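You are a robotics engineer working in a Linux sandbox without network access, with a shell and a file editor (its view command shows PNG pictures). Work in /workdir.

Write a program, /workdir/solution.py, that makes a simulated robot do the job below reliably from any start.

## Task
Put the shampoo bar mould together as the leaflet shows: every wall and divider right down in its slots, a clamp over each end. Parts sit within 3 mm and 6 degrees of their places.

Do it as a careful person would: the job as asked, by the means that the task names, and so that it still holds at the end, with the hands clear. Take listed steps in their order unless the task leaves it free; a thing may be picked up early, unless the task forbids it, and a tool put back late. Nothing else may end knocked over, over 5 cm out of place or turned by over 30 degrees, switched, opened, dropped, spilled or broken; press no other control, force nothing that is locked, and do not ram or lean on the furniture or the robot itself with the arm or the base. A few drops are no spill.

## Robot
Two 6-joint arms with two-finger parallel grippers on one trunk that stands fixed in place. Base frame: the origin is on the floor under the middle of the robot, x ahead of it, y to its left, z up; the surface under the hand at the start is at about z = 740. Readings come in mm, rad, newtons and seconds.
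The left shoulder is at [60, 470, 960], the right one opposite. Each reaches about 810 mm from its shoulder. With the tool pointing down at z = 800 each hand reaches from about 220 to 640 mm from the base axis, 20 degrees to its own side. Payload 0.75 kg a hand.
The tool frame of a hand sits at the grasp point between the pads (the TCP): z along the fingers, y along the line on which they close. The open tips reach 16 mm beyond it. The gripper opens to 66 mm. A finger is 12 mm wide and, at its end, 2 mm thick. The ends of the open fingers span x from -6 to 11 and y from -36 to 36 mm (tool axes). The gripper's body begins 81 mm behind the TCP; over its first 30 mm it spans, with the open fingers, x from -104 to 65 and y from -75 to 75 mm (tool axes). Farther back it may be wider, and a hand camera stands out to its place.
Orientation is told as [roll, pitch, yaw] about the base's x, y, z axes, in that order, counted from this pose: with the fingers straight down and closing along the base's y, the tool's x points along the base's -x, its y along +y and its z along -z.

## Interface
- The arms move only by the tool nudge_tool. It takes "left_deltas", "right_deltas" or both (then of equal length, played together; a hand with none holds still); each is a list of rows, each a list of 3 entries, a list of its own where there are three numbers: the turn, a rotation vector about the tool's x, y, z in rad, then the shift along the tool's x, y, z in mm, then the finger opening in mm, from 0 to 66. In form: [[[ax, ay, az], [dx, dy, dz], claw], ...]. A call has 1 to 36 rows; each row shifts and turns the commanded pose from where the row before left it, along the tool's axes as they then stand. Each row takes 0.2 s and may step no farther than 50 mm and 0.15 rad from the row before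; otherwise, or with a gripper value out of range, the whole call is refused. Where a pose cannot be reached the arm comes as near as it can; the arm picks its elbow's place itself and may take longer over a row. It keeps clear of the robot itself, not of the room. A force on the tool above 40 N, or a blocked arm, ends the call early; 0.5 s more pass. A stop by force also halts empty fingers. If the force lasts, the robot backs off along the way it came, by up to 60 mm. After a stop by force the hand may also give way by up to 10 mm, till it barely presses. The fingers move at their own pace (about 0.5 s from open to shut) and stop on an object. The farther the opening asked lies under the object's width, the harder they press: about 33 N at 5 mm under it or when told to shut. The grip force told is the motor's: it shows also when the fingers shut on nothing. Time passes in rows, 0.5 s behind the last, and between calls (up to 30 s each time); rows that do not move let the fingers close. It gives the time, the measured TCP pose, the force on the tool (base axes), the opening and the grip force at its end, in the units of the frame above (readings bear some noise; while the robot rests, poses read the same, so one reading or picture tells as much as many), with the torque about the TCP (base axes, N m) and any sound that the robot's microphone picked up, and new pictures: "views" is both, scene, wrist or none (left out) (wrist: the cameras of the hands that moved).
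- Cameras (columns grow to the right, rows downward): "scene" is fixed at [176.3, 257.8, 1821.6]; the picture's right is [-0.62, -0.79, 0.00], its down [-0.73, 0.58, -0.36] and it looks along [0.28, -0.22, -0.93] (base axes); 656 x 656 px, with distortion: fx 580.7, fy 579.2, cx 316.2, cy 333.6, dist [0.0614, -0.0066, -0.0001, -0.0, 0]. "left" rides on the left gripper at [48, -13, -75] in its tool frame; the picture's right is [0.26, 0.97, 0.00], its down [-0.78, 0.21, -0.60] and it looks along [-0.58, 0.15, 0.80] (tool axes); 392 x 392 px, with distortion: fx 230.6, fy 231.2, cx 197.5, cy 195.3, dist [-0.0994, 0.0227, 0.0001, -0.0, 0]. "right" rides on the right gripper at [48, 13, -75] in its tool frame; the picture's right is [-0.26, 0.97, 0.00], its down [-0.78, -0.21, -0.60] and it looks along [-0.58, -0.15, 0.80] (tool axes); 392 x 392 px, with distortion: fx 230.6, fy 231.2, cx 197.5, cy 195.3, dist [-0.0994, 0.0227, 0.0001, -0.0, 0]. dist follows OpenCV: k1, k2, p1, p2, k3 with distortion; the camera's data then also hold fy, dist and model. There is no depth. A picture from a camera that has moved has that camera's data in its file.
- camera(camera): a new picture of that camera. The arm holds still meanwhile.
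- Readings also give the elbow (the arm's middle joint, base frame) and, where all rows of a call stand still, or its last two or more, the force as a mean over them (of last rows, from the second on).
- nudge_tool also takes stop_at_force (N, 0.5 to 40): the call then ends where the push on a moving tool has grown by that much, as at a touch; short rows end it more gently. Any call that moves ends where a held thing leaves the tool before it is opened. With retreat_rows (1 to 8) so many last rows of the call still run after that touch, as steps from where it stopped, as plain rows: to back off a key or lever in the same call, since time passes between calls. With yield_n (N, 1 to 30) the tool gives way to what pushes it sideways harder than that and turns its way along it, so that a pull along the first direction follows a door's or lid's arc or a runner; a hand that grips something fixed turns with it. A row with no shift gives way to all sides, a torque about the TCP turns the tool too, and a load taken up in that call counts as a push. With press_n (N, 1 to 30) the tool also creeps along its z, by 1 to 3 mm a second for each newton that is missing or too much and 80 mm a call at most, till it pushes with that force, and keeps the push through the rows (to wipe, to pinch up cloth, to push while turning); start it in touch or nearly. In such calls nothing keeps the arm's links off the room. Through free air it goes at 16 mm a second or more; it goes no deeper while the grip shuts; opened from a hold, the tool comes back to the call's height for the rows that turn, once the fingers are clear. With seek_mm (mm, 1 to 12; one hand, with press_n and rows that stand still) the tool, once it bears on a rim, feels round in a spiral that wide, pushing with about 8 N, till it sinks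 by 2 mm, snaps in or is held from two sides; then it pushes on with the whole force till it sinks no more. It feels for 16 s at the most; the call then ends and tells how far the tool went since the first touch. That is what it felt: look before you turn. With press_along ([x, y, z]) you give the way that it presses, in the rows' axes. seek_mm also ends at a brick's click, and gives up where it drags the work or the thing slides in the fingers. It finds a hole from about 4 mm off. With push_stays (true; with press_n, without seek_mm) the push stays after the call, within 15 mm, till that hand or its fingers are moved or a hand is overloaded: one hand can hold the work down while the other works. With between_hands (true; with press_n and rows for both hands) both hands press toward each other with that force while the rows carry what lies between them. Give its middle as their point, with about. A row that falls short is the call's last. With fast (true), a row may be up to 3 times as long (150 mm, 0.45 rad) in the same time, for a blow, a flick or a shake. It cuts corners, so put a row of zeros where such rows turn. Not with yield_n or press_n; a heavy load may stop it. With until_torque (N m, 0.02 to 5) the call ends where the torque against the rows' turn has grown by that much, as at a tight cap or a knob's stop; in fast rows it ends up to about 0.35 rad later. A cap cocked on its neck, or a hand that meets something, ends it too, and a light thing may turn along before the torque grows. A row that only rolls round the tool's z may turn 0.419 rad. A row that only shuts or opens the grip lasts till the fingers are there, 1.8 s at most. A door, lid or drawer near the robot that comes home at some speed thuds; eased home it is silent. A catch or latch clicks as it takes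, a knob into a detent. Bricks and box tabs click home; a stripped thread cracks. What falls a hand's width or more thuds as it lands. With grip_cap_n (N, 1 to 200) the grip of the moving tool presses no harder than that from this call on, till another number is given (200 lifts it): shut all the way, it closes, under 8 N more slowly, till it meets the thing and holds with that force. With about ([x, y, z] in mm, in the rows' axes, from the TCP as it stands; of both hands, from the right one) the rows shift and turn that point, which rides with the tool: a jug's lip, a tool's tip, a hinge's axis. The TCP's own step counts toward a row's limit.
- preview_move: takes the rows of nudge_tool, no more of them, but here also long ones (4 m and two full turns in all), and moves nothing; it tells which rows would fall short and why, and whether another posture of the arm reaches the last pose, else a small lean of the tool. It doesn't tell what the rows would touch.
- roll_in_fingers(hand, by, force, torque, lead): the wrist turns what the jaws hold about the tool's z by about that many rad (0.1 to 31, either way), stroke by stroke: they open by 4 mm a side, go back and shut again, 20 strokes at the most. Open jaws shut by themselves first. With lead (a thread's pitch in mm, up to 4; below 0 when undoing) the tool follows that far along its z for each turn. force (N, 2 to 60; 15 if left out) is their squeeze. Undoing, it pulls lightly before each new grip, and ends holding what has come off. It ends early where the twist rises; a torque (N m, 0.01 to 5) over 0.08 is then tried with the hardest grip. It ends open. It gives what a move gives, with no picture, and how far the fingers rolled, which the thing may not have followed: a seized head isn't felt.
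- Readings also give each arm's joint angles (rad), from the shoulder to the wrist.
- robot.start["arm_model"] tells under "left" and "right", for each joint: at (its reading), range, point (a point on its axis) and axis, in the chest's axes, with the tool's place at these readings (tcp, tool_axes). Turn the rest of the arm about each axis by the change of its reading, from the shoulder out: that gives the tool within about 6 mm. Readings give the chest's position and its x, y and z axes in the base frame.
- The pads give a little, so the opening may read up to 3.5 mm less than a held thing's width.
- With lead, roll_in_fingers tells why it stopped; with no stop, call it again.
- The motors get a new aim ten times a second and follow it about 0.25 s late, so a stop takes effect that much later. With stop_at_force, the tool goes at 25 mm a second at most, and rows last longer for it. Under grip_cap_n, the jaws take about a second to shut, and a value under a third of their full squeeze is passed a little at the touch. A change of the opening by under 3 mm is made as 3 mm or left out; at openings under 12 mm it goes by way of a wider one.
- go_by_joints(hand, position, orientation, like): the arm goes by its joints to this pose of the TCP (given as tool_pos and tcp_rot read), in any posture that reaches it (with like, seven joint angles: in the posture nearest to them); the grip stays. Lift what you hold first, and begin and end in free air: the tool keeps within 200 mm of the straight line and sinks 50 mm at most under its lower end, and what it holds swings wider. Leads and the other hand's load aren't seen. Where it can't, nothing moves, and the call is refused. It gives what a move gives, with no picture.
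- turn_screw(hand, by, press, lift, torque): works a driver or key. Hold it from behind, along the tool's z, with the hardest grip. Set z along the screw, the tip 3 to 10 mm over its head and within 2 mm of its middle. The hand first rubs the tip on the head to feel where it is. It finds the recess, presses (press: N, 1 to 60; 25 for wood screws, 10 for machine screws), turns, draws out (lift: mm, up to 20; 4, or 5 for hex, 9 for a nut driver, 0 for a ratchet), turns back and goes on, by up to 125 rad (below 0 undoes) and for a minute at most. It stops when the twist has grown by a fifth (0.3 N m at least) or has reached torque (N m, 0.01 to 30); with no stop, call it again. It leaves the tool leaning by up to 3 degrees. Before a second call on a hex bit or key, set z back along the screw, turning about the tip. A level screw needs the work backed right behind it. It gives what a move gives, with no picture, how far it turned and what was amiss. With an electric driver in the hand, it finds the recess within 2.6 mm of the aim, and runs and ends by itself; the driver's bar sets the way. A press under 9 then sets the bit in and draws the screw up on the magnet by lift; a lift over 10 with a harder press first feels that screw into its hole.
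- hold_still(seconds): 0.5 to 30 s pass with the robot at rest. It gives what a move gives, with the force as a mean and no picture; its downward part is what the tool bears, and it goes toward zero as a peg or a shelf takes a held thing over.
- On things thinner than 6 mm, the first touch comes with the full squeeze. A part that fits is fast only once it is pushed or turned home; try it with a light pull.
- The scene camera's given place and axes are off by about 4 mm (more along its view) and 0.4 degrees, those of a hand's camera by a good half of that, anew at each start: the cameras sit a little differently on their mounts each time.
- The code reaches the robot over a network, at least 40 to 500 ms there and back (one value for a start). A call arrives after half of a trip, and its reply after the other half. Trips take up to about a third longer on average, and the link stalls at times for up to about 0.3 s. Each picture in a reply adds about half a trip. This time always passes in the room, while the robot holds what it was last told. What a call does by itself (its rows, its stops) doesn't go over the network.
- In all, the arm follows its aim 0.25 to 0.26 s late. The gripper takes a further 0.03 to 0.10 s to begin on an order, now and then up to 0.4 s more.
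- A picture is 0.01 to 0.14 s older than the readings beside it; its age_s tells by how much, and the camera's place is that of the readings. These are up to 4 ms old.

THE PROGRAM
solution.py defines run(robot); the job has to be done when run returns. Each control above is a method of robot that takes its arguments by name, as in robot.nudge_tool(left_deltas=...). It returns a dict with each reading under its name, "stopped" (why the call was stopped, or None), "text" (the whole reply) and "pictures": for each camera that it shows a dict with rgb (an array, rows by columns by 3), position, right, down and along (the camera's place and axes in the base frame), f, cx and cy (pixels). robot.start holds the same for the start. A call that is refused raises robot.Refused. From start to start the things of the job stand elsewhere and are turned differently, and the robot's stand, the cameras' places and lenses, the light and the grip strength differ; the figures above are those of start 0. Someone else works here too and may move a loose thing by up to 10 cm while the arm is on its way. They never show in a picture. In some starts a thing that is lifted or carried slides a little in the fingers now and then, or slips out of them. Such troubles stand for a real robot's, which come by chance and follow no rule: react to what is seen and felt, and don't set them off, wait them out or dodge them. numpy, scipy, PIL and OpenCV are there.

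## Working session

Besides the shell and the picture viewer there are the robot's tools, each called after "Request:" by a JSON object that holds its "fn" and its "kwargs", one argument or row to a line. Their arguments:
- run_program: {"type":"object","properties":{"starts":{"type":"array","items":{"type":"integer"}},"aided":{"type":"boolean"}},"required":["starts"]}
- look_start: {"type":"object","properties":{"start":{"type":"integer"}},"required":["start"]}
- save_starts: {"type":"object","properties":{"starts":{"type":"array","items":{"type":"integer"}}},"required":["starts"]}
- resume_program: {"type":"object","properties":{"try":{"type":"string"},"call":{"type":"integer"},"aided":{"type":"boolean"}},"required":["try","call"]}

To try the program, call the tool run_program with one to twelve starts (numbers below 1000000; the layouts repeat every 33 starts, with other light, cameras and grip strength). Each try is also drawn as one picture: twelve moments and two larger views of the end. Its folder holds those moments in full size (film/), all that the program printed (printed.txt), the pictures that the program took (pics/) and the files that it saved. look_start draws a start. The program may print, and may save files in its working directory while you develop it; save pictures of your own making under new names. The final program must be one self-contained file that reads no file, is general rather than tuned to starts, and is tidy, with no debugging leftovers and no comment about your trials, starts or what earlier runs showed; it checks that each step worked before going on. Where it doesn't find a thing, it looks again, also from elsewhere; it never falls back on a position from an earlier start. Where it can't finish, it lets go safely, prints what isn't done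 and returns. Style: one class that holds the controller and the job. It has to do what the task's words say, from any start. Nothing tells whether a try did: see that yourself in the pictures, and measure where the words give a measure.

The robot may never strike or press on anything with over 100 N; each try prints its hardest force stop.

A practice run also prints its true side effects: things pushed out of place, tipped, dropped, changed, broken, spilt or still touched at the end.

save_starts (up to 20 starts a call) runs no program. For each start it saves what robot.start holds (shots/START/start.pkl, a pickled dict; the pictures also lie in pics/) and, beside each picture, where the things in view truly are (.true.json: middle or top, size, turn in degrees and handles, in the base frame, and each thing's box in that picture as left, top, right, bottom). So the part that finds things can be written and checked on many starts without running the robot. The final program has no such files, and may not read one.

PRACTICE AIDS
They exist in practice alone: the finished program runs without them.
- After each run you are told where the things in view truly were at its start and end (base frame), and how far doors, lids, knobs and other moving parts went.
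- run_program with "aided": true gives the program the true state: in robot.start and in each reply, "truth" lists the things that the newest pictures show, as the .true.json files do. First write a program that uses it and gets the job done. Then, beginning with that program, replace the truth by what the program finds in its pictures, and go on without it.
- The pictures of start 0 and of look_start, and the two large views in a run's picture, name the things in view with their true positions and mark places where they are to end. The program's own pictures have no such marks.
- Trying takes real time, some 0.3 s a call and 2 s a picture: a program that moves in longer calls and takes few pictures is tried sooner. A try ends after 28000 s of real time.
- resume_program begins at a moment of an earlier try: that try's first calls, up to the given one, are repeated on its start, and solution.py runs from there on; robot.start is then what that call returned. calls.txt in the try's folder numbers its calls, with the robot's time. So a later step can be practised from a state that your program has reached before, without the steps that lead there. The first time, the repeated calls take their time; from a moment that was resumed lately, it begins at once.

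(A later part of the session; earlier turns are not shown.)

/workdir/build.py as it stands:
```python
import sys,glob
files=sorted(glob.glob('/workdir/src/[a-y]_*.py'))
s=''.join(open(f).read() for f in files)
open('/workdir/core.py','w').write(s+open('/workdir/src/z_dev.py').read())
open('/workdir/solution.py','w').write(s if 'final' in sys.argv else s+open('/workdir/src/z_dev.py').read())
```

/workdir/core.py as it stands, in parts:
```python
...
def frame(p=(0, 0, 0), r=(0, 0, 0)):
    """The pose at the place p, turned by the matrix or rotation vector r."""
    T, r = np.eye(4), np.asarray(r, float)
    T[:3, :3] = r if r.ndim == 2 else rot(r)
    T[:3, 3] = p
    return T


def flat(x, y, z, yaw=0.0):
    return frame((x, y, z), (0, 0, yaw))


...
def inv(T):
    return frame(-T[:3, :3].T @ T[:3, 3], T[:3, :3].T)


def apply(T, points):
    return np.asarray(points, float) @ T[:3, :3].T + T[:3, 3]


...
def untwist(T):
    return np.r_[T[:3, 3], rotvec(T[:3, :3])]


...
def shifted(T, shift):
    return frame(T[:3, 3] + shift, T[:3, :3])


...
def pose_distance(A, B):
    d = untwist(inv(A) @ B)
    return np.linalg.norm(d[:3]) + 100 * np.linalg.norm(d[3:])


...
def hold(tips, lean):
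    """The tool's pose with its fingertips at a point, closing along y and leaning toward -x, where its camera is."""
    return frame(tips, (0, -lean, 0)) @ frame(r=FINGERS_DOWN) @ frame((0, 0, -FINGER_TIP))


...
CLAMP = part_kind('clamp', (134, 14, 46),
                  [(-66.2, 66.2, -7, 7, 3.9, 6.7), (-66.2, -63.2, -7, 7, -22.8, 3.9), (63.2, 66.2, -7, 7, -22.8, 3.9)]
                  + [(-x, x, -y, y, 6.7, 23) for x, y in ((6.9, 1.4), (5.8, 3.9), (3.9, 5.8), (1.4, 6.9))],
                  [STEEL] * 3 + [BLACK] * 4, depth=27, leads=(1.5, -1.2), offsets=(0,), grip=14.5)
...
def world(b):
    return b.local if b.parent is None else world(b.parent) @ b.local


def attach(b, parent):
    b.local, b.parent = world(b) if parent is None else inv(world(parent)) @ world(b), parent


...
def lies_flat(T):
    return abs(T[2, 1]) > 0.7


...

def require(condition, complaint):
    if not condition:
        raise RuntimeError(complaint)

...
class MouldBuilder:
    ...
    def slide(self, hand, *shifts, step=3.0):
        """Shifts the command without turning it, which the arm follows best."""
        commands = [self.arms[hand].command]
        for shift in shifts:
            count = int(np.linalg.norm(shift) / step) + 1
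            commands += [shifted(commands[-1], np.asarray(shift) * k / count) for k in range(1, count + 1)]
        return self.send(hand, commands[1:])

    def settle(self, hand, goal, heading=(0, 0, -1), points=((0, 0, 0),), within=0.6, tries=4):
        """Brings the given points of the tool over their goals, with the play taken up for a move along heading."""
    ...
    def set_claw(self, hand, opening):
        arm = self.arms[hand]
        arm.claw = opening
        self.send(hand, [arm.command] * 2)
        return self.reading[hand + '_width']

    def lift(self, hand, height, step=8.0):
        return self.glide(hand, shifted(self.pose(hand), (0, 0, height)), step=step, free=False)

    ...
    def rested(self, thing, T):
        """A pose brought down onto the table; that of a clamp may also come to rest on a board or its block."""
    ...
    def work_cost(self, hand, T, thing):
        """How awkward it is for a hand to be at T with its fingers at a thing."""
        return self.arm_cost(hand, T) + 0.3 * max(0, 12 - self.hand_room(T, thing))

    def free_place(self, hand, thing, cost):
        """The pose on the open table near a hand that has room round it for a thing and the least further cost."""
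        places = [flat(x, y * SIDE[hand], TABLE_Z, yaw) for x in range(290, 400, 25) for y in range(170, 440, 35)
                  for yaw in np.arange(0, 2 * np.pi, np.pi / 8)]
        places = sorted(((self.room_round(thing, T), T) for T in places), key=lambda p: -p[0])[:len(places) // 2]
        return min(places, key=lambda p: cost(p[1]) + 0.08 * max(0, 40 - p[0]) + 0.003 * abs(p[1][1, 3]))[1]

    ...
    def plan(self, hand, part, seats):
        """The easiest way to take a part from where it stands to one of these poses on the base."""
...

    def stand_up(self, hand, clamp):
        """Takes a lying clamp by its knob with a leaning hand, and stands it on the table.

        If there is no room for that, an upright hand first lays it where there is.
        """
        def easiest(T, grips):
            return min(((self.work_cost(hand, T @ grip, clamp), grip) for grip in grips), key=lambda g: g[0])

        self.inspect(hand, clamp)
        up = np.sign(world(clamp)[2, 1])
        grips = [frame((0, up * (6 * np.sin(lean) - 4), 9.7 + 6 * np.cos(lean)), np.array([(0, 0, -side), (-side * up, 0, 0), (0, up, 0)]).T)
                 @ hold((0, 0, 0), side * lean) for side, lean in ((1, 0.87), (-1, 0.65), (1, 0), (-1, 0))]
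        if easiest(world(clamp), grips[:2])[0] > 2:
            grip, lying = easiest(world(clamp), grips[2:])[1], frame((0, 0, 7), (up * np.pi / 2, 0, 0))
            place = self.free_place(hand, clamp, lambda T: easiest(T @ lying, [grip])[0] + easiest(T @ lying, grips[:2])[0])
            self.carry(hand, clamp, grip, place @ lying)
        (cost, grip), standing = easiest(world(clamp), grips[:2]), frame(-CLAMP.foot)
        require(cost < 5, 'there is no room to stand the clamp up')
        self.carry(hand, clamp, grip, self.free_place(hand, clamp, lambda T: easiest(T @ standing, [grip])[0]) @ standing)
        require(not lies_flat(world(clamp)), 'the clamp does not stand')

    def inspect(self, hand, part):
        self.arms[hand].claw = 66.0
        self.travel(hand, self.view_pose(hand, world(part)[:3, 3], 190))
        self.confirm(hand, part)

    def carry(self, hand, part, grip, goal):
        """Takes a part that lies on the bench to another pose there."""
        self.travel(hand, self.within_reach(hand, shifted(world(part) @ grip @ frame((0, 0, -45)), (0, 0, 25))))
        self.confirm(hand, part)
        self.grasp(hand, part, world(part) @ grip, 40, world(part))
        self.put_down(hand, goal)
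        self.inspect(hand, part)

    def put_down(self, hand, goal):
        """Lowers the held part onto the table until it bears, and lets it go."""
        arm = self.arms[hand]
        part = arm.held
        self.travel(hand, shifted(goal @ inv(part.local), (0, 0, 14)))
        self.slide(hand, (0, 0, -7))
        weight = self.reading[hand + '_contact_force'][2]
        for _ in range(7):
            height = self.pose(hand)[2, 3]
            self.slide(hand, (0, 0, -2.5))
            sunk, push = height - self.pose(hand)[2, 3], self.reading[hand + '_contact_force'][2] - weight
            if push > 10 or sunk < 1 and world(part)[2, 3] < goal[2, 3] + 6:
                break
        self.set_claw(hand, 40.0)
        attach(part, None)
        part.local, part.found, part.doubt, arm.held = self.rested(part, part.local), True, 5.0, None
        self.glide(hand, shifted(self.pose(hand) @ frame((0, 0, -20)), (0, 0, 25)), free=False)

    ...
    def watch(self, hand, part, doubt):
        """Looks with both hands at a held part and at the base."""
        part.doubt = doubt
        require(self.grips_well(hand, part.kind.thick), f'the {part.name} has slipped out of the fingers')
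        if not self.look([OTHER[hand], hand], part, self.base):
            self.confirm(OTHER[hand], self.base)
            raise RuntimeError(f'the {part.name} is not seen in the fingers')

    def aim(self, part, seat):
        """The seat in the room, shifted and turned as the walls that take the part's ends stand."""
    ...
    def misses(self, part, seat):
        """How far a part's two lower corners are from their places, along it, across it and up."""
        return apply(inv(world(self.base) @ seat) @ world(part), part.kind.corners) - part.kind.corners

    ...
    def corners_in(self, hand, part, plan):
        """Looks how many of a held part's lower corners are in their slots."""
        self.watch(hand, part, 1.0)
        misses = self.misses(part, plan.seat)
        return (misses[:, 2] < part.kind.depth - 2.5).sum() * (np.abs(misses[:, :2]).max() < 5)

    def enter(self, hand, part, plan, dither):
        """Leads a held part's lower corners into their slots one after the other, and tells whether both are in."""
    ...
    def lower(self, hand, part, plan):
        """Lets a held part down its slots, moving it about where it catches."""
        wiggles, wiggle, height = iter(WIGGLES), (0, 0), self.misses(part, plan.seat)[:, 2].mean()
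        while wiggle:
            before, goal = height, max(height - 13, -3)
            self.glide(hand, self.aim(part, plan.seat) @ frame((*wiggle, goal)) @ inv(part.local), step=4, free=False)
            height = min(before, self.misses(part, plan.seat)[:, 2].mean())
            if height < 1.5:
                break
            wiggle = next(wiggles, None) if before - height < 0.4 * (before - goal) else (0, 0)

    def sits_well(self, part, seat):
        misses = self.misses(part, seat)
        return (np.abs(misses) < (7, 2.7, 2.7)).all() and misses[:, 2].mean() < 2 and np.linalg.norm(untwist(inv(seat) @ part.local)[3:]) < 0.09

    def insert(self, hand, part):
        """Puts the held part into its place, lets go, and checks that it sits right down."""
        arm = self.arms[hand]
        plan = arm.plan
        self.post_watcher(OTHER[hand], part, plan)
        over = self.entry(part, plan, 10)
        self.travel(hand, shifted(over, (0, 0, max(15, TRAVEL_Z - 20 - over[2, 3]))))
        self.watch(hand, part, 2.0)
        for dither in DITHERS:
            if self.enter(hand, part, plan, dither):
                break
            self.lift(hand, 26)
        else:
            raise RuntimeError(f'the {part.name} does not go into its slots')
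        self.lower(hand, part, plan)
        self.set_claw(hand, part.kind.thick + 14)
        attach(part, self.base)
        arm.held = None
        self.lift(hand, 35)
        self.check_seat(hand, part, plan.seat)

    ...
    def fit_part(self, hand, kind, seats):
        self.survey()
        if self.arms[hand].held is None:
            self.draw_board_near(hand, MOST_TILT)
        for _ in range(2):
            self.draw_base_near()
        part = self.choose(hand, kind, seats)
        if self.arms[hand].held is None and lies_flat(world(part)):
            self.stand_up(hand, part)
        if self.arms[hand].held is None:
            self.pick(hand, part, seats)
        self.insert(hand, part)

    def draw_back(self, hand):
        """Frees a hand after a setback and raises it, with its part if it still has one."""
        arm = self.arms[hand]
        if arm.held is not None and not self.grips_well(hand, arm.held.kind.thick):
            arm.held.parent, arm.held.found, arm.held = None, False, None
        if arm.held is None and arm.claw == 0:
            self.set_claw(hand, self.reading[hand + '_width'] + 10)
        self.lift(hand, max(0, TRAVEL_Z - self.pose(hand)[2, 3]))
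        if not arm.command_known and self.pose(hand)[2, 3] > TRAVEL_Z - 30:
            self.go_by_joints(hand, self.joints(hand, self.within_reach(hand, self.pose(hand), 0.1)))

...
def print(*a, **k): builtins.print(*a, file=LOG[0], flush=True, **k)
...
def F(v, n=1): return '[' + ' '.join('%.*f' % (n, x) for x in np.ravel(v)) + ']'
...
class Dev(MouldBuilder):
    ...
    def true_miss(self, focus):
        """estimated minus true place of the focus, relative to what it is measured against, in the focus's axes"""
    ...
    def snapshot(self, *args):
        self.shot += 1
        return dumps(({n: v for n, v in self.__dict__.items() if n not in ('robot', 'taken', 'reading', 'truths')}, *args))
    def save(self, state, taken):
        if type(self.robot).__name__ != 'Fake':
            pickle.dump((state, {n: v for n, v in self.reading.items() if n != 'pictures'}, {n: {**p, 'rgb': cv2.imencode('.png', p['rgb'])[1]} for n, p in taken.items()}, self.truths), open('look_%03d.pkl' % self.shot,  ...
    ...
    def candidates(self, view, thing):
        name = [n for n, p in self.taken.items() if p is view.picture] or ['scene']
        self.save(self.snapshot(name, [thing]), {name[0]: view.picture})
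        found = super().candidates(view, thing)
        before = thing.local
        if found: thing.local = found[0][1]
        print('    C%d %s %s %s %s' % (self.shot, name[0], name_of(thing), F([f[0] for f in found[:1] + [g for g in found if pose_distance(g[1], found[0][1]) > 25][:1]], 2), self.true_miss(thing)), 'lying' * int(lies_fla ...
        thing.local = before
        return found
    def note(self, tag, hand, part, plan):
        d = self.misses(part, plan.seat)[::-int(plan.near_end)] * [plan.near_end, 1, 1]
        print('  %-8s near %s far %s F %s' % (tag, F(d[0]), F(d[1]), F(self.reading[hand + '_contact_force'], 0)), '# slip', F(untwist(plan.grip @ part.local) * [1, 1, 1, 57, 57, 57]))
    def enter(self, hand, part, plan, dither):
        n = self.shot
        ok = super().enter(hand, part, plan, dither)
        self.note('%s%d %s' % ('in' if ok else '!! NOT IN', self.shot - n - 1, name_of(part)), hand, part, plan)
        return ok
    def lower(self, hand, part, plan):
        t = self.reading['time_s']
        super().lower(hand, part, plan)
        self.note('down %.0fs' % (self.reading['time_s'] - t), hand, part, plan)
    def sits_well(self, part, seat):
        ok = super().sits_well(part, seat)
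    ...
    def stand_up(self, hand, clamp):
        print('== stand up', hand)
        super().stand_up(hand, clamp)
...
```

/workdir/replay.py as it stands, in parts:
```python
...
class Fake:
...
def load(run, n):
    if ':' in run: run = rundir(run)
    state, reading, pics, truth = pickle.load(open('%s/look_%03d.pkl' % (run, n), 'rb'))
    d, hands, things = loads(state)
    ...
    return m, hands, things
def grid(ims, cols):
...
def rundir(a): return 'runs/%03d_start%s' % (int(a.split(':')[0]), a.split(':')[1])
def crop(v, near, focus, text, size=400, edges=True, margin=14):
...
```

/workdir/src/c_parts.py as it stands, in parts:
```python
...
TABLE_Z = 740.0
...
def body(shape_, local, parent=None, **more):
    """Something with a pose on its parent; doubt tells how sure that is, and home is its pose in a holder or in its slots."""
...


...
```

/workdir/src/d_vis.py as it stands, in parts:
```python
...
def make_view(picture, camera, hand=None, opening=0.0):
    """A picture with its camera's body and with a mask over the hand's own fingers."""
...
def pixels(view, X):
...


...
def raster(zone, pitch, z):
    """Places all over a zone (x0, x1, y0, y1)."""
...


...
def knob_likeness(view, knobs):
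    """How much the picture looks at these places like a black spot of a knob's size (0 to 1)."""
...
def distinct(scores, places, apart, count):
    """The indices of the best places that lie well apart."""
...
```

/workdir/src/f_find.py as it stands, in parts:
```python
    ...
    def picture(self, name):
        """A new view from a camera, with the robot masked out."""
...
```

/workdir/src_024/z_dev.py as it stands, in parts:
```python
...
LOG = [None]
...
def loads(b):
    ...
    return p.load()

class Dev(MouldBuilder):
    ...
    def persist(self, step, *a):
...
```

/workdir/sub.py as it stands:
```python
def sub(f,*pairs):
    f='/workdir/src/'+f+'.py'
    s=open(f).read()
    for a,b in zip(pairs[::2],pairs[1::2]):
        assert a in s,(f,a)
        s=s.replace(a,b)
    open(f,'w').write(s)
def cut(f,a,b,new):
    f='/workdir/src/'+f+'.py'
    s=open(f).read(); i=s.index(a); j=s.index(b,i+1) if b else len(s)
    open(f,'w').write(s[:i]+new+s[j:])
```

```bash
cd /workdir && cat > p9.py <<'EOF'
from sub import *
cut('g_job','    def stand_up(','    def inspect(','''    def stand_up(self, hand, clamp):
        """Takes a fallen clamp by its knob with a leaning hand, and stands it on the table.

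        If there is no room for that, an upright hand first lays it where there is.
        """
        def easiest(T, grips):
            return min(((self.work_cost(hand, T @ grip, clamp), grip) for grip in grips), key=lambda g: g[0])

        def leaning(T):
            return [knob_grip(T, 1, 0.87), knob_grip(T, -1, 0.65)]

        self.inspect(hand, clamp)
        T = world(clamp)
        if easiest(T, leaning(T))[0] > 2:
            cost, grip = easiest(T, [knob_grip(T, side, lean) for side in (1, -1) for lean in (0, 0.3)])
            require(cost < 8, 'the clamp is out of reach')
            lying = frame((0, 0, 7), (np.sign(T[2, 1]) * np.pi / 2, 0, 0))
            place = self.free_place(hand, clamp, lambda P: easiest(P @ lying, [grip])[0] + easiest(P @ lying, leaning(lying))[0])
            self.carry(hand, clamp, grip, place @ lying)
        (cost, grip), standing = easiest(world(clamp), leaning(world(clamp))), frame(-CLAMP.foot)
        require(cost < 5, 'there is no room to stand the clamp up')
        self.carry(hand, clamp, grip, self.free_place(hand, clamp, lambda P: easiest(P @ standing, [grip])[0]) @ standing)
        require(stands(clamp), 'the clamp does not stand')

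''')
sub('c_parts','''def require(''','''def stands(part):
    return world(part)[2, 2] > 0.9


def knob_grip(T, side, lean):
    """The tool's pose on the knob of a clamp that lies at T, leaning toward the knob's top with its camera under or over it."""
    tips = frame((0, 6 * np.sin(lean) - 4, 9.7 + 6 * np.cos(lean)), [(0, -side, 0), (0, 0, 1), (-side, 0, 0)])
    return flat(0, 0, 0, np.arctan2(-T[2, 0], T[2, 1])) @ tips @ hold((0, 0, 0), side * lean)


def require(''')
sub('g_job','''        part.local, part.found, part.doubt, arm.held = self.rested(part, part.local), True, 5.0, None
''','''        part.local, part.found, part.doubt, arm.held = shifted(goal, (part.local - goal)[:3, 3] * [1, 1, 0]), True, 5.0, None
''','''        if self.arms[hand].held is None and lies_flat(world(part)):
''','''        if self.arms[hand].held is None and kind is CLAMP and not stands(part):
''','''            arm.held.parent, arm.held.found, arm.held = None, False, None
''','''            attach(arm.held, None)
            arm.held.found, arm.held = False, None
''',
'''        """Lets a held part down its slots, moving it about where it catches."""
''','''        """Lets a held part down its slots, moving it about where it catches, and tells whether it is still in them."""
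''','''            if height < 1.5:
                break
            wiggle = next(wiggles, None) if before - height < 0.4 * (before - goal) else (0, 0)
''','''            if height < 1.5:
                return True
            wiggle = next(wiggles, None) if before - height < 0.4 * (before - goal) else (0, 0)
        return self.corners_in(hand, part, plan) == 2

    def centre(self, hand, clamp, plan):
        """Sets a clamp, which no slot guides, down anew until it is seen to lie right over the end wall."""
        for _ in range(3):
            self.watch(hand, clamp, 1.0)
            across = self.misses(clamp, plan.seat)[:, 1]
            if abs(across.mean()) < 1.0 and np.abs(across).max() < 2.2:
                break
            self.lift(hand, 5, step=3)
            self.settle(hand, self.aim(clamp, plan.seat) @ frame((0, 0, 4)) @ inv(clamp.local), points=apply(clamp.local, CLAMP.corners))
            self.slide(hand, (0, 0, -7))
''','''            if self.enter(hand, part, plan, dither):
                break
            self.lift(hand, 26)
''','''            if self.enter(hand, part, plan, dither) and self.lower(hand, part, plan):
                break
            self.lift(hand, max(26, part.kind.depth + 14 - self.misses(part, plan.seat)[:, 2].min()))
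''','''        self.lower(hand, part, plan)
        self.set_claw(hand, part.kind.thick + 14)
''','''        if part.kind is CLAMP:
            self.centre(hand, part, plan)
        self.set_claw(hand, part.kind.thick + 14)
''','''        return (np.abs(misses) < (7, 2.7, 2.7)).all() and misses[:, 2].mean() < 2 and np.linalg.norm(untwist(inv(seat) @ part.local)[3:]) < 0.09
''','''        turn = np.linalg.norm(untwist(inv(seat) @ part.local)[3:])
        most = (7, 3.5, 2.7), (7, 2.1 if part.kind is CLAMP else 2.7, 2)
        return (np.abs(misses) < most[0]).all() and (misses.mean(0) * (1, np.sign(misses[:, 1].sum()), 1) < most[1]).all() and turn < 0.09
''')
sub('g_job','''        turn = np.linalg.norm(untwist(inv(seat) @ part.local)[3:])
        most = (7, 3.5, 2.7), (7, 2.1 if part.kind is CLAMP else 2.7, 2)
        return (np.abs(misses) < most[0]).all() and (misses.mean(0) * (1, np.sign(misses[:, 1].sum()), 1) < most[1]).all() and turn < 0.09
''','''        (_, across, height), turn = misses.mean(0), np.linalg.norm(untwist(inv(seat) @ part.local)[3:])
        return (np.abs(misses) < (7, 2.7, 2.7)).all() and height < 2 and turn < 0.09 and (part.kind is not CLAMP or abs(across) < 2.1)
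''')
sub('z_dev',''', self.true_miss(thing)), 'lying' * int(lies_flat(thing.local)))
        thing.local = before
        return found
''',''', self.true_miss(thing)))
        thing.local = before
        return found
    def clamp_candidates(self, views, clamp, target):
        t = time.process_time()
        state = self.snapshot([world(v.camera) for v in views], clamp, target, [v.mask.astype(np.uint8) for v in views])
        self.save(state, {k: v.picture for k, v in enumerate(views)})
        found = super().clamp_candidates(views, clamp, target)
        before = clamp.local
        if found: clamp.local = found[0][1]
        print('    K%d at %s %s %s up %s %.0fs' % (self.shot, F(target[:2], 0), F([f[0] for f in found[:1] + [g for g in found if pose_distance(g[1], found[0][1]) > 25 and pose_distance(g[1] @ flat(0, 0, 0, np.pi), found[0][1]) > 25][:1]], 2), self.true_miss(clamp), F(clamp.local[2, :3], 2), time.process_time() - t))
        clamp.local = before
        return found
    def centre(self, hand, clamp, plan):
        n = self.shot
        super().centre(hand, clamp, plan)
        self.note('centre%d' % (self.shot - n), hand, clamp, plan)
''','''        super().lower(hand, part, plan)
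        self.note('down %.0fs' % (self.reading['time_s'] - t), hand, part, plan)
''','''        ok = super().lower(hand, part, plan)
        self.note('%sdown %.0fs' % ('' if ok else '!! NOT ', self.reading['time_s'] - t), hand, part, plan)
        return ok
''')
EOF
python p9.py && python build.py && python - <<'EOF'
import core as c, numpy as np
# knob_grip must equal the old grips
for up in (1,-1):
    T=c.frame((0,0,7),(up*np.pi/2,0,0))
    for side,lean in ((1,.87),(-1,.65),(1,0)):
        old=c.frame((0, up * (6 * np.sin(lean) - 4), 9.7 + 6 * np.cos(lean)), np.array([(0, 0, -side), (-side * up, 0, 0), (0, up, 0)]).T) @ c.hold((0, 0, 0), side * lean)
        print(np.abs(old-c.knob_grip(T,side,lean)).max())
EOF
cat sm.py; cat replay.py
```

```text
0.0
0.0
0.0
1.3352566994077802e-15
1.5146993983382064e-15
1.4695761589768238e-15
import sys,glob,re
# sm.py run start [-v | -q]: view of a log (-q: only trouble and steps; -v: all)
for f in sorted(glob.glob('runs/%03d_start%s/log.txt'%(int(sys.argv[1]),sys.argv[2].replace('all','*')))):
    print('#####',f)
    for l in open(f):
        l=l.rstrip()
        if '-v' not in sys.argv: l=l.split(' #')[0]
        if '-q' in sys.argv and not re.search(r'!!|FAIL|== end|Not done|== stand|== pull \w+ board|Error',l): continue
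        print(l[:400 if '-v' in sys.argv else 170])
"""replay saved looks offline: python replay.py run:start n1 n2 ... -> v/m.png"""
import sys, pickle, glob, cv2, numpy as np
import core
from core import *
class Fake:
    def __init__(s, pics, truth): s.pics, s.truth = pics, truth
    def camera(s, camera):
        p = s.pics[camera]
        return {'pictures': {camera: {**p, 'rgb': cv2.imdecode(p['rgb'], 1)}}, 'truth': s.truth}
def load(run, n):
    if ':' in run: run = rundir(run)
    state, reading, pics, truth = pickle.load(open('%s/look_%03d.pkl' % (run, n), 'rb'))
    d, hands, things = loads(state)
    m = Dev.__new__(Dev); m.__dict__.update(d); m.reading = reading; m.robot = Fake(pics, truth); m.shot = n - 1; m.taken = {}
    for b in m.boards.values(): b.shape = board_shape(b.hand) if 'board_shape' in globals() else b.shape
    return m, hands, things
def grid(ims, cols):
    while len(ims) % cols: ims.append(np.zeros_like(ims[0]))
    return np.vstack([np.hstack(ims[i:i + cols]) for i in range(0, len(ims), cols)])
def rundir(a): return 'runs/%03d_start%s' % (int(a.split(':')[0]), a.split(':')[1])
def crop(v, near, focus, text, size=400, edges=True, margin=14):
    P = pixels(v, apply(world(focus), focus.shape.points)); n = v.mask.shape[0]
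    P = P[(P > 0).all(1) & (P < n).all(1)]
    c, r = ((P.min(0) + P.max(0)) / 2, max(np.ptp(P, axis=0).max() / 2 + margin, 30)) if len(P) and margin else (np.full(2, n / 2), n / 2)
    sc = size / (2 * r)
    M = np.array([[sc, 0, size / 2 - sc * c[0]], [0, sc, size / 2 - sc * c[1]]])
    im = cv2.warpAffine(v.picture['rgb'][..., ::-1].copy(), M, (size, size), flags=cv2.INTER_CUBIC)
    e = visible_edges(v, near)
    if edges and len(e.X) > 2:
        o, s = match_edges(v, e, 3)
        for u, h in zip(e.uv * sc + M[:, 2], ((np.abs(o) < 1.3) & (s > .15)).any(1)):
            im[int(round(u[1])):int(round(u[1])) + 2, int(round(u[0])):int(round(u[0])) + 2] = (0, 255, 0) if h else (0, 0, 255)
    cv2.putText(im, text, (4, 14), 0, 0.45, (0, 255, 255), 1)
    return im
if __name__ == '__main__':
    # tokens: run:start ; n[l|r][z = zoom on the focus][p = plain, no edges][c = candidates]
    ims = []
    for a in sys.argv[1:]:
        if ':' in a: run = a; continue
        m, hands, things = load(run, int(a.rstrip('lrzpc')))
        if 'c' in a:
            f = m.candidates(m.picture(hands[0]), things[0]); things[0].local, things[0].found = f[0][1], True
        elif hands != ['scene']: m.look(hands, *things)
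        for h in hands:
            if ('l' in a or 'r' in a) and h[0] not in a: continue
            ims.append(crop(m.picture(h), m.bodies() + m.tools(), things[0], a, edges='p' not in a, margin=14 * ('z' in a)))
    cv2.imwrite('v/m.png', grid(ims, min(3, len(ims))))
```

```bash
cd /workdir && mkdir -p modes && cat > build.py <<'EOF'
import sys,glob,os
files=sorted(glob.glob('/workdir/src/[a-y]_*.py'))
s=''.join(open(f).read() for f in files)
dev=open('/workdir/src/z_dev.py').read()
open('/workdir/core.py','w').write(s+dev)
extra=''.join(open('/workdir/modes/%s.py'%a).read() for a in sys.argv[1:] if a!='final')
open('/workdir/solution.py','w').write(s if 'final' in sys.argv else s+dev+extra)
EOF
cat > modes/survey.py <<'EOF'

def run(robot):
    LOG[0] = open('log.txt', 'w')
    m = Dev(robot)
    m.persist(m.survey)
    print('== end t', m.reading['time_s'])
EOF
python build.py survey
```

```text
(no output)
```

Request:
{"fn": "run_program", "kwargs": {
  "starts": [1,9,18],
  "aided": true
}}

```text
start 1: the program ran to its end; ended at 51 s after 27 calls; force stops 0; side effects: none; picture: runs/026_start1/film.png
truly, at the start (base frame, mm): mould base middle [528.0, 16.0, 752.0], turned 168.0 degrees; mould side middle [523.0, 293.0, 780.0], turned -91.0 degrees; mould end middle [655.0, -263.0, 774.0], turned -90.0 degrees; mould clamp middle [370.0, -315.0, 747.0], turned 112.0 degrees; mould side middle [588.0, 293.0, 780.0], turned -91.0 degrees; mould end middle [655.0, -407.0, 774.0], turned -90.0 degrees; mould clamp middle [392.0, 353.0, 767.0], turned -152.0 degrees; long divider middle [658.0, 292.0, 774.0], turned -91.0 degrees; short divider middle [520.0, -263.0, 780.0], turned -90.0 degrees; short divider middle [520.0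, -407.0, 780.0], turned -90.0 degrees; short divider middle [585.0, -263.0, 780.0], turned -90.0 degrees; short divider middle [585.0, -407.0, 780.0], turned -90.0 degrees; parts board middle [555.0, -335.0, 759.0], turned -90.0 degrees; teal t-shirt middle [556.0, -618.0, 776.0], its own corners (two of the hem, then the upper outer ends) [[569.0, -700.0, 746.0], [552.0, -631.0, 745.0], [660.0, -571.0, 745.0], [481.0, -675.0, 745.0]], the middle of its top edge [581.0, -540.0, 750.0], 19% lying open; laundry tub middle [565.0, -626.0, 782.0], turned -90.0 degrees
truly, at the end (base frame, mm): mould base middle [528.0, 16.0, 752.0], turned 168.0 degrees; mould side middle [523.0, 293.0, 780.0], turned -91.0 degrees; mould end middle [655.0, -263.0, 774.0], turned -90.0 degrees; mould clamp middle [370.0, -315.0, 747.0], turned 112.0 degrees; mould side middle [588.0, 293.0, 780.0], turned -91.0 degrees; mould end middle [655.0, -407.0, 774.0], turned -90.0 degrees; mould clamp middle [392.0, 353.0, 767.0], turned -152.0 degrees; long divider middle [658.0, 292.0, 774.0], turned -91.0 degrees; short divider middle [520.0, -263.0, 780.0], turned -90.0 degrees; short divider middle [520.0, -407.0, 780.0], turned -90.0 degrees; short divider middle [585.0, -263.0, 780.0], turned -90.0 degrees; short divider middle [585.0, -407.0, 780.0], turned -90.0 degrees; parts board middle [555.0, -335.0, 759.0], turned -90.0 degrees; teal t-shirt middle [556.0, -618.0, 776.0], its own corners (two of the hem, then the upper outer ends) [[569.0, -700.0, 746.0], [552.0, -631.0, 745.0], [660.0, -571.0, 745.0], [481.0, -675.0, 745.0]], the middle of its top edge [581.0, -540.0, 750.0], 19% lying open; laundry tub middle [565.0, -626.0, 782.0], turned -90.0 degrees

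start 9: the program ran to its end; ended at 94 s after 51 calls; force stops 0; side effects: none; picture: runs/026_start9/film.png
truly, at the start (base frame, mm): mould base middle [525.0, -40.0, 752.0], turned -167.0 degrees; mould side middle [490.0, 254.0, 780.0], turned -78.0 degrees; mould end middle [655.0, -261.0, 774.0], turned -91.0 degrees; mould clamp middle [409.0, -358.0, 754.0], turned 135.0 degrees; mould side middle [554.0, 267.0, 780.0], turned -78.0 degrees; mould end middle [652.0, -405.0, 774.0], turned -91.0 degrees; mould clamp middle [346.0, 275.0, 767.0], turned -35.0 degrees; long divider middle [623.0, 281.0, 774.0], turned -78.0 degrees; short divider middle [520.0, -258.0, 780.0], turned -91.0 degrees; short divider middle [517.0, -402.0, 780.0], turned -91.0 degrees; short divider middle [585.0, -259.0, 780.0], turned -91.0 degrees; short divider middle [582.0, -403.0, 780.0], turned -91.0 degrees; parts board middle [553.0, -331.0, 759.0], turned -91.0 degrees; parts board middle [525.0, 261.0, 759.0], turned -78.0 degrees
truly, at the end (base frame, mm): mould base middle [525.0, -40.0, 752.0], turned -167.0 degrees; mould side middle [490.0, 254.0, 780.0], turned -78.0 degrees; mould end middle [655.0, -261.0, 774.0], turned -91.0 degrees; mould clamp middle [409.0, -358.0, 754.0], turned 135.0 degrees; mould side middle [554.0, 267.0, 780.0], turned -78.0 degrees; mould end middle [652.0, -405.0, 774.0], turned -91.0 degrees; mould clamp middle [346.0, 275.0, 767.0], turned -35.0 degrees; long divider middle [623.0, 281.0, 774.0], turned -78.0 degrees; short divider middle [520.0, -258.0, 780.0], turned -91.0 degrees; short divider middle [517.0, -402.0, 780.0], turned -91.0 degrees; short divider middle [585.0, -259.0, 780.0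], turned -91.0 degrees; short divider middle [582.0, -403.0, 780.0], turned -91.0 degrees; parts board middle [553.0, -331.0, 759.0], turned -91.0 degrees; teal t-shirt middle [556.0, -618.0, 776.0], its own corners (two of the hem, then the upper outer ends) [[569.0, -700.0, 746.0], [552.0, -631.0, 745.0], [660.0, -571.0, 745.0], [481.0, -675.0, 745.0]], the middle of its top edge [581.0, -540.0, 750.0], 19% lying open; laundry tub middle [565.0, -626.0, 782.0], turned -90.0 degrees

start 18: the program ran to its end; ended at 572 s after 290 calls; force stops 0; side effects: none; picture: runs/026_start18/film.png
truly, at the start (base frame, mm): mould base middle [515.0, -44.0, 752.0], turned 28.0 degrees; mould side middle [504.0, 263.0, 780.0], turned -97.0 degrees; mould end middle [649.0, -268.0, 774.0], turned -89.0 degrees; mould clamp middle [374.0, -386.0, 763.0], turned -82.0 degrees; mould side middle [569.0, 256.0, 780.0], turned -97.0 degrees; mould end middle [652.0, -412.0, 774.0], turned -89.0 degrees; mould clamp middle [457.0, 379.0, 756.0], turned 119.0 degrees; long divider middle [639.0, 248.0, 774.0], turned -97.0 degrees; short divider middle [514.0, -270.0, 780.0], turned -89.0 degrees; short divider middle [517.0, -414.0, 780.0], turned -89.0 degrees; short divider middle [579.0, -269.0, 780.0], turned -89.0 degrees; short divider middle [582.0, -413.0, 780.0], turned -89.0 degrees; parts board middle [551.0, -342.0, 759.0], turned -89.0 degrees; parts board middle [539.0, 259.0, 759.0], turned -97.0 degrees
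truly, at the end (base frame, mm): mould base middle [515.0, -44.0, 752.0], turned 28.0 degrees; mould side middle [504.0, 263.0, 780.0], turned -97.0 degrees; mould end middle [649.0, -268.0, 774.0], turned -89.0 degrees; mould clamp middle [374.0, -386.0, 763.0], turned -82.0 degrees; mould side middle [569.0, 256.0, 780.0], turned -97.0 degrees; mould end middle [652.0, -412.0, 774.0], turned -89.0 degrees; mould clamp middle [457.0, 379.0, 756.0], turned 119.0 degrees; long divider middle [639.0, 248.0, 774.0], turned -97.0 degrees; short divider middle [514.0, -270.0, 780.0], turned -89.0 degrees; short divider middle [517.0, -414.0, 780.0], turned -89.0 degrees; short divider middle [579.0, -269.0, 780.0], turned -89.0 degrees; short divider middle [582.0, -413.0, 780.0], turned -89.0 degrees; parts board middle [551.0, -342.0, 759.0], turned -89.0 degrees; teal t-shirt middle [556.0, -618.0, 776.0], its own corners (two of the hem, then the upper outer ends) [[569.0, -700.0, 746.0], [552.0, -631.0, 745.0], [660.0, -571.0, 745.0], [481.0, -675.0, 745.0]], the middle of its top edge [581.0, -540.0, 750.0], 19% lying open; laundry tub middle [565.0, -626.0, 782.0], turned -90.0 degrees
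```

```bash
cd /workdir && python sm.py 26 all | cut -c1-150 | awk '/#####/{n=0} {n++; if(n<=34 || /== end|Not done/) print}'
```

```text
##### runs/026_start1/log.txt
    C1 scene base [0.90 0.66] abs [5.4 6.7] yaw -12 true 168
    C2 scene board [0.88 0.63]
    C3 scene board [0.93 0.57]
    L4 board 0.90 abs [2.3 5.2] yaw -89 true -91
    L5 board 0.90 abs [2.4 5.2] yaw -89 true -91
    K6 at [398 365] [0.86 0.50] abs [-0.4 -0.1 0.9] dyaw 1 tilt 4 up [0.06 -0.01 1.00] 2s
    L7 board 0.92 abs [3.4 4.2] yaw -89 true -90
    L8 board 0.91 abs [3.5 4.3] yaw -89 true -90
    K9 at [360 -311] [0.81 0.76] abs [4.5 0.4 -0.8] dyaw 3 tilt 90 up [0.04 -0.95 -0.32] 3s
== end t 49.9
##### runs/026_start18/log.txt
    C1 scene base [0.96 0.67] abs [3.3 4.7] yaw 28 true 28
    C2 scene board [0.89 0.60]
    C3 scene board [0.95 0.62]
    L4 board 0.86 abs [0.1 3.9] yaw -95 true -97
    L5 board 0.78 abs [0.2 3.8] yaw -95 true -97
    K6 at [428 225] [0.55 0.51] abs [36.6 -41.9 -9.4] dyaw -89 tilt 90 up [-0.83 -0.19 0.51] 10s
    L7 board 0.84 abs [0.1 3.9] yaw -95 true -97
    L8 board 0.83 abs [0.2 3.9] yaw -95 true -97
    K9 at [470 309] [0.61 0.60] abs [110.1 -56.0 -13.8] dyaw 65 tilt 90 up [-0.79 -0.61 0.09] 9s
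    L10 board 0.90 abs [0.2 3.9] yaw -95 true -97
    L11 board 0.84 abs [0.2 3.9] yaw -95 true -97
    K12 at [401 278] [0.62 0.59] abs [1.3 4.6 -4.6] dyaw -18 tilt 90 up [-0.50 0.70 0.51] 8s
    L13 board 0.93 abs [0.2 3.9] yaw -95 true -97
    L14 board 0.91 abs [0.3 4.0] yaw -95 true -97
    K15 at [301 278] [0.60 0.55] abs [-10.2 17.1 -1.2] dyaw -66 tilt 90 up [-0.71 -0.67 0.20] 7s
    L16 board 0.91 abs [0.3 4.0] yaw -95 true -97
    L17 board 0.83 abs [0.3 4.1] yaw -96 true -97
    K18 at [401 178] [0.46 0.46] abs [-14.2 -74.3 62.0] dyaw -86 tilt 90 up [-0.86 0.43 -0.28] 9s
    L19 board 0.88 abs [0.3 4.1] yaw -96 true -97
    L20 board 0.92 abs [0.4 4.1] yaw -96 true -97
    K21 at [401 378] [0.69 0.67] abs [0.1 3.2 0.4] dyaw 4 tilt 90 up [0.08 0.89 0.45] 8s
    L22 board 0.97 abs [0.4 4.1] yaw -96 true -97
    L23 board 0.91 abs [0.4 4.1] yaw -95 true -97
    K24 at [301 178] [0.48 0.48] abs [-51.6 -126.8 0.6] dyaw 22 tilt 90 up [0.82 -0.34 0.45] 6s
    L25 board 0.94 abs [0.4 4.1] yaw -96 true -97
    L26 board 0.93 abs [0.5 4.0] yaw -96 true -97
    K27 at [301 378] [0.57 0.55] abs [-8.2 -51.0 26.6] dyaw 68 tilt 90 up [-0.59 -0.80 0.12] 7s
    L28 board 0.91 abs [0.5 4.0] yaw -96 true -97
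    L29 board 0.92 abs [0.6 4.1] yaw -96 true -97
    K30 at [501 178] [0.54 0.53] abs [155.6 -217.7 11.0] dyaw 37 tilt 90 up [0.76 0.65 -0.08] 9s
    L31 board 0.85 abs [0.6 4.0] yaw -96 true -97
    L32 board 0.84 abs [0.6 4.0] yaw -96 true -97
    K33 at [501 378] [0.68 0.61] abs [0.7 -4.5 4.7] dyaw 5 tilt 90 up [0.26 0.96 0.08] 8s
== end t 571.1
##### runs/026_start9/log.txt
    C1 scene base [0.95 0.68] abs [6.6 0.2] yaw 13 true -167
    C2 scene board [0.90 0.58]
    C3 scene board [0.92 0.57]
    L4 board 0.86 abs [6.1 -0.8] yaw -79 true -78
    L5 board 0.88 abs [6.0 -0.8] yaw -79 true -78
    K6 at [358 278] [0.86 0.71] abs [5.9 0.5 3.1] dyaw -0 tilt 4 up [-0.06 0.02 1.00] 2s
    L7 board 0.94 abs [4.6 -3.3] yaw -94 true -91
    L8 board 0.92 abs [4.6 -3.4] yaw -94 true -91
    K9 at [398 -364] [0.65 0.63] abs [103.2 -26.7 2.5] dyaw 62 tilt 90 up [-0.82 -0.55 0.14] 8s
    L10 board 0.94 abs [4.6 -3.4] yaw -94 true -91
    L11 board 0.93 abs [4.7 -3.3] yaw -94 true -91
    K12 at [455 -388] [0.67 0.65] abs [150.2 -67.9 18.8] dyaw 33 tilt 90 up [-0.74 0.67 0.07] 8s
    L13 board 0.93 abs [4.7 -3.3] yaw -94 true -91
    L14 board 0.93 abs [4.6 -3.3] yaw -94 true -91
    K15 at [317 -329] [0.60 0.60] abs [-3.6 -8.8 -19.7] dyaw -29 tilt 90 up [-0.26 -0.11 0.96] 6s
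    L16 board 0.95 abs [4.7 -3.3] yaw -94 true -91
    L17 board 0.93 abs [4.7 -3.3] yaw -94 true -91
    K18 at [417 -429] [0.85 0.79] abs [3.1 4.9 -1.1] dyaw -4 tilt 90 up [-0.15 -0.99 0.02] 8s
== end t 93.5
```

```bash
cd /workdir && cat > kk.py <<'EOF'
"""replay stereo clamp searches: python kk.py run:start n ... -> v/m.png"""
import sys, pickle, cv2, numpy as np
from replay import *
def loadk(run, n):
    state, reading, pics, truth = pickle.load(open('%s/look_%03d.pkl' % (rundir(run), n), 'rb'))
    d, cams, clamp, target, masks = loads(state)
    m = Dev.__new__(Dev); m.__dict__.update(d); m.reading = reading; m.robot = Fake(pics, truth); m.shot = n - 1; m.taken = {}; m.truths = truth
    views = []
    for k in range(len(cams)):
        v = make_view({**pics[k], 'rgb': cv2.imdecode(pics[k]['rgb'], 1)}, body(None, cams[k])); v.mask = masks[k].astype(np.float32); views.append(v)
    return m, views, clamp, target, truth
if __name__ == '__main__':
    ims = []
    for a in sys.argv[1:]:
        if ':' in a: run = a; continue
        m, views, clamp, target, truth = loadk(run, int(a.rstrip('pz')))
        f = m.clamp_candidates(views, clamp, target)
        if f: clamp.local = f[0][1]
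        for v in views: ims.append(crop(v, [clamp], clamp, a, edges='p' not in a, margin=14 * ('z' in a)))
    cv2.imwrite('v/m.png', grid(ims, min(4, len(ims))))
EOF
python kk.py 26:18 9p 21p 26:9 9p 18p 2>&1 | tail
```

```text
    K9 at [470 309] [0.61 0.60] abs [110.1 -56.0 -13.8] dyaw 65 tilt 90 up [-0.79 -0.61 0.09] 10s
    K21 at [401 378] [0.69 0.67] abs [0.1 3.2 0.4] dyaw 4 tilt 90 up [0.08 0.89 0.45] 9s
    K9 at [398 -364] [0.65 0.63] abs [103.2 -26.7 2.5] dyaw 62 tilt 90 up [-0.82 -0.55 0.14] 9s
    K18 at [417 -429] [0.85 0.79] abs [3.1 4.9 -1.1] dyaw -4 tilt 90 up [-0.15 -0.99 0.02] 8s
```

View /workdir/v/m.png

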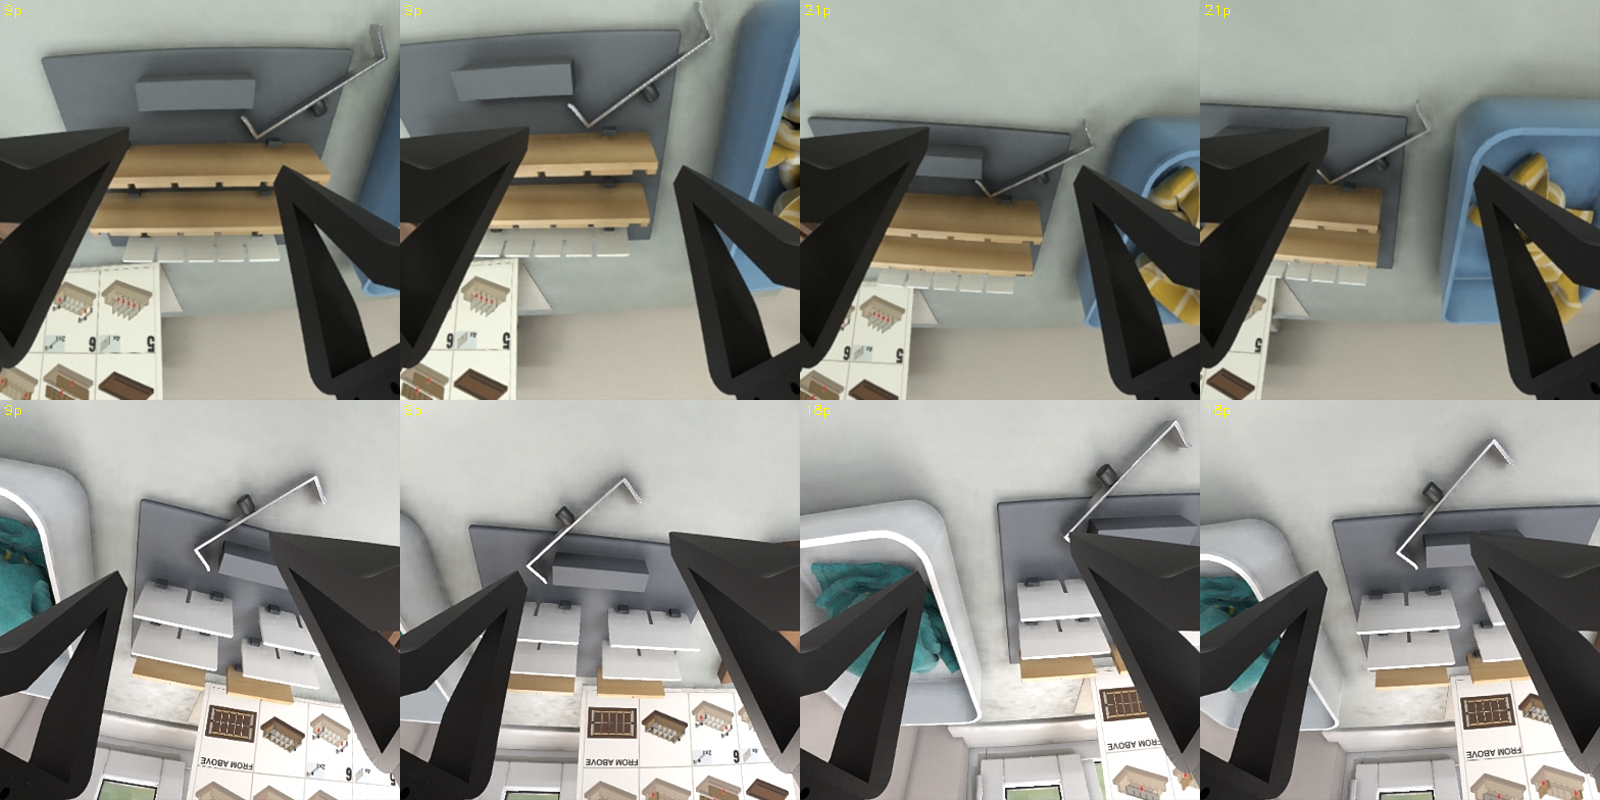

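```bash
cd /workdir && cat > t18.py <<'EOF'
from kk import *
ims=[]
for run,n,name in (('26:18',9,0),('26:18',21,0),('26:9',9,0),('26:9',18,0)):
    m, views, clamp, target, truth = loadk(run,n)
    x,y,_=target
    places=np.vstack([raster((x - 140, x + 140, y - 140, y + 140), 3, TABLE_Z + z) for z in range(7, 115, 4)])
    L=[knob_likeness(v,places) for v in views]
    odds=L[0]*L[1]
    t=min([t for t in truth if t['name']=='mould clamp'],key=lambda t:np.linalg.norm(np.array(t['centre'])-target))
    print(run,n,t['centre'])
    for k in distinct(odds,places,18,8): print('   ',places[k],'%.2f %.2f %.2f'%(odds[k],L[0][k],L[1][k]),'d %.0f'%np.linalg.norm(places[k]-t['centre']))
    near=np.linalg.norm(places-t['centre'],axis=1)<22
    k=np.argmax(odds*near); print('  true',places[k],'%.2f %.2f %.2f'%(odds[k],L[0][k],L[1][k]))
    for v in views:
        u=pixels(v,places[k]).round().astype(int)
        c=v.picture['rgb'][max(0,u[1]-25):u[1]+25,max(0,u[0]-25):u[0]+25,::-1]
        ims.append(cv2.resize(c,(250,250),interpolation=cv2.INTER_CUBIC))
cv2.imwrite('v/m.png',grid(ims,4))
EOF
python t18.py
```

```text
26:18 9 [457.0, 379.0, 756.0]
    [570.3 337.2 747. ] 0.71 0.83 0.86 d 121
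    [555.3 331.2 767. ] 0.66 0.85 0.78 d 110
    [522.3 322.2 811. ] 0.64 0.82 0.77 d 103
    [513.3 286.2 815. ] 0.63 0.76 0.83 d 124
    [495.3 316.2 847. ] 0.62 0.78 0.80 d 117
    [543.3 328.2 783. ] 0.62 0.85 0.74 d 104
    [510.3 319.2 827. ] 0.62 0.82 0.76 d 107
    [564.3 286.2 747. ] 0.62 0.76 0.82 d 142
  true [468.3 382.2 759. ] 0.56 0.78 0.72
26:18 21 [457.0, 379.0, 756.0]
    [507.3 348.7 747. ] 0.51 0.66 0.77 d 59
    [495.3 351.7 763. ] 0.48 0.62 0.77 d 48
    [465.3 393.7 763. ] 0.43 0.61 0.70 d 18
    [483.3 351.7 779. ] 0.42 0.62 0.68 d 44
    [438.3 411.7 755. ] 0.39 0.67 0.57 d 38
    [474.3 393.7 747. ] 0.37 0.52 0.70 d 24
    [429.3 411.7 771. ] 0.33 0.58 0.56 d 45
    [489.3 327.7 747. ] 0.32 0.65 0.49 d 61
  true [465.3 393.7 763. ] 0.43 0.61 0.70
26:9 9 [409.0, -358.0, 754.0]
    [ 521.7 -293.7  747. ] 0.82 0.91 0.91 d 130
    [ 509.7 -299.7  763. ] 0.80 0.90 0.89 d 117
    [ 515.7 -368.7  747. ] 0.72 0.85 0.85 d 107
    [ 494.7 -302.7  779. ] 0.71 0.80 0.89 d 105
    [ 503.7 -368.7  763. ] 0.70 0.84 0.84 d 96
    [ 488.7 -368.7  779. ] 0.65 0.80 0.82 d 84
    [ 398.7 -359.7  751. ] 0.64 0.75 0.85 d 11
    [ 449.7 -371.7  747. ] 0.63 0.76 0.83 d 44
  true [ 398.7 -359.7  751. ] 0.64 0.75 0.85
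26:9 18 [409.0, -358.0, 754.0]
    [ 511.2 -440.2  747. ] 0.71 0.84 0.85 d 131
    [ 496.2 -437.2  767. ] 0.70 0.83 0.85 d 119
    [ 484.2 -437.2  783. ] 0.66 0.81 0.81 d 113
    [ 442.2 -374.2  759. ] 0.61 0.82 0.74 d 37
    [ 400.2 -368.2  755. ] 0.60 0.79 0.75 d 14
    [ 472.2 -434.2  799. ] 0.51 0.65 0.78 d 109
    [ 391.2 -371.2  787. ] 0.50 0.67 0.75 d 40
    [ 433.2 -374.2  779. ] 0.47 0.61 0.77 d 38
  true [ 400.2 -368.2  755. ] 0.60 0.79 0.75
```

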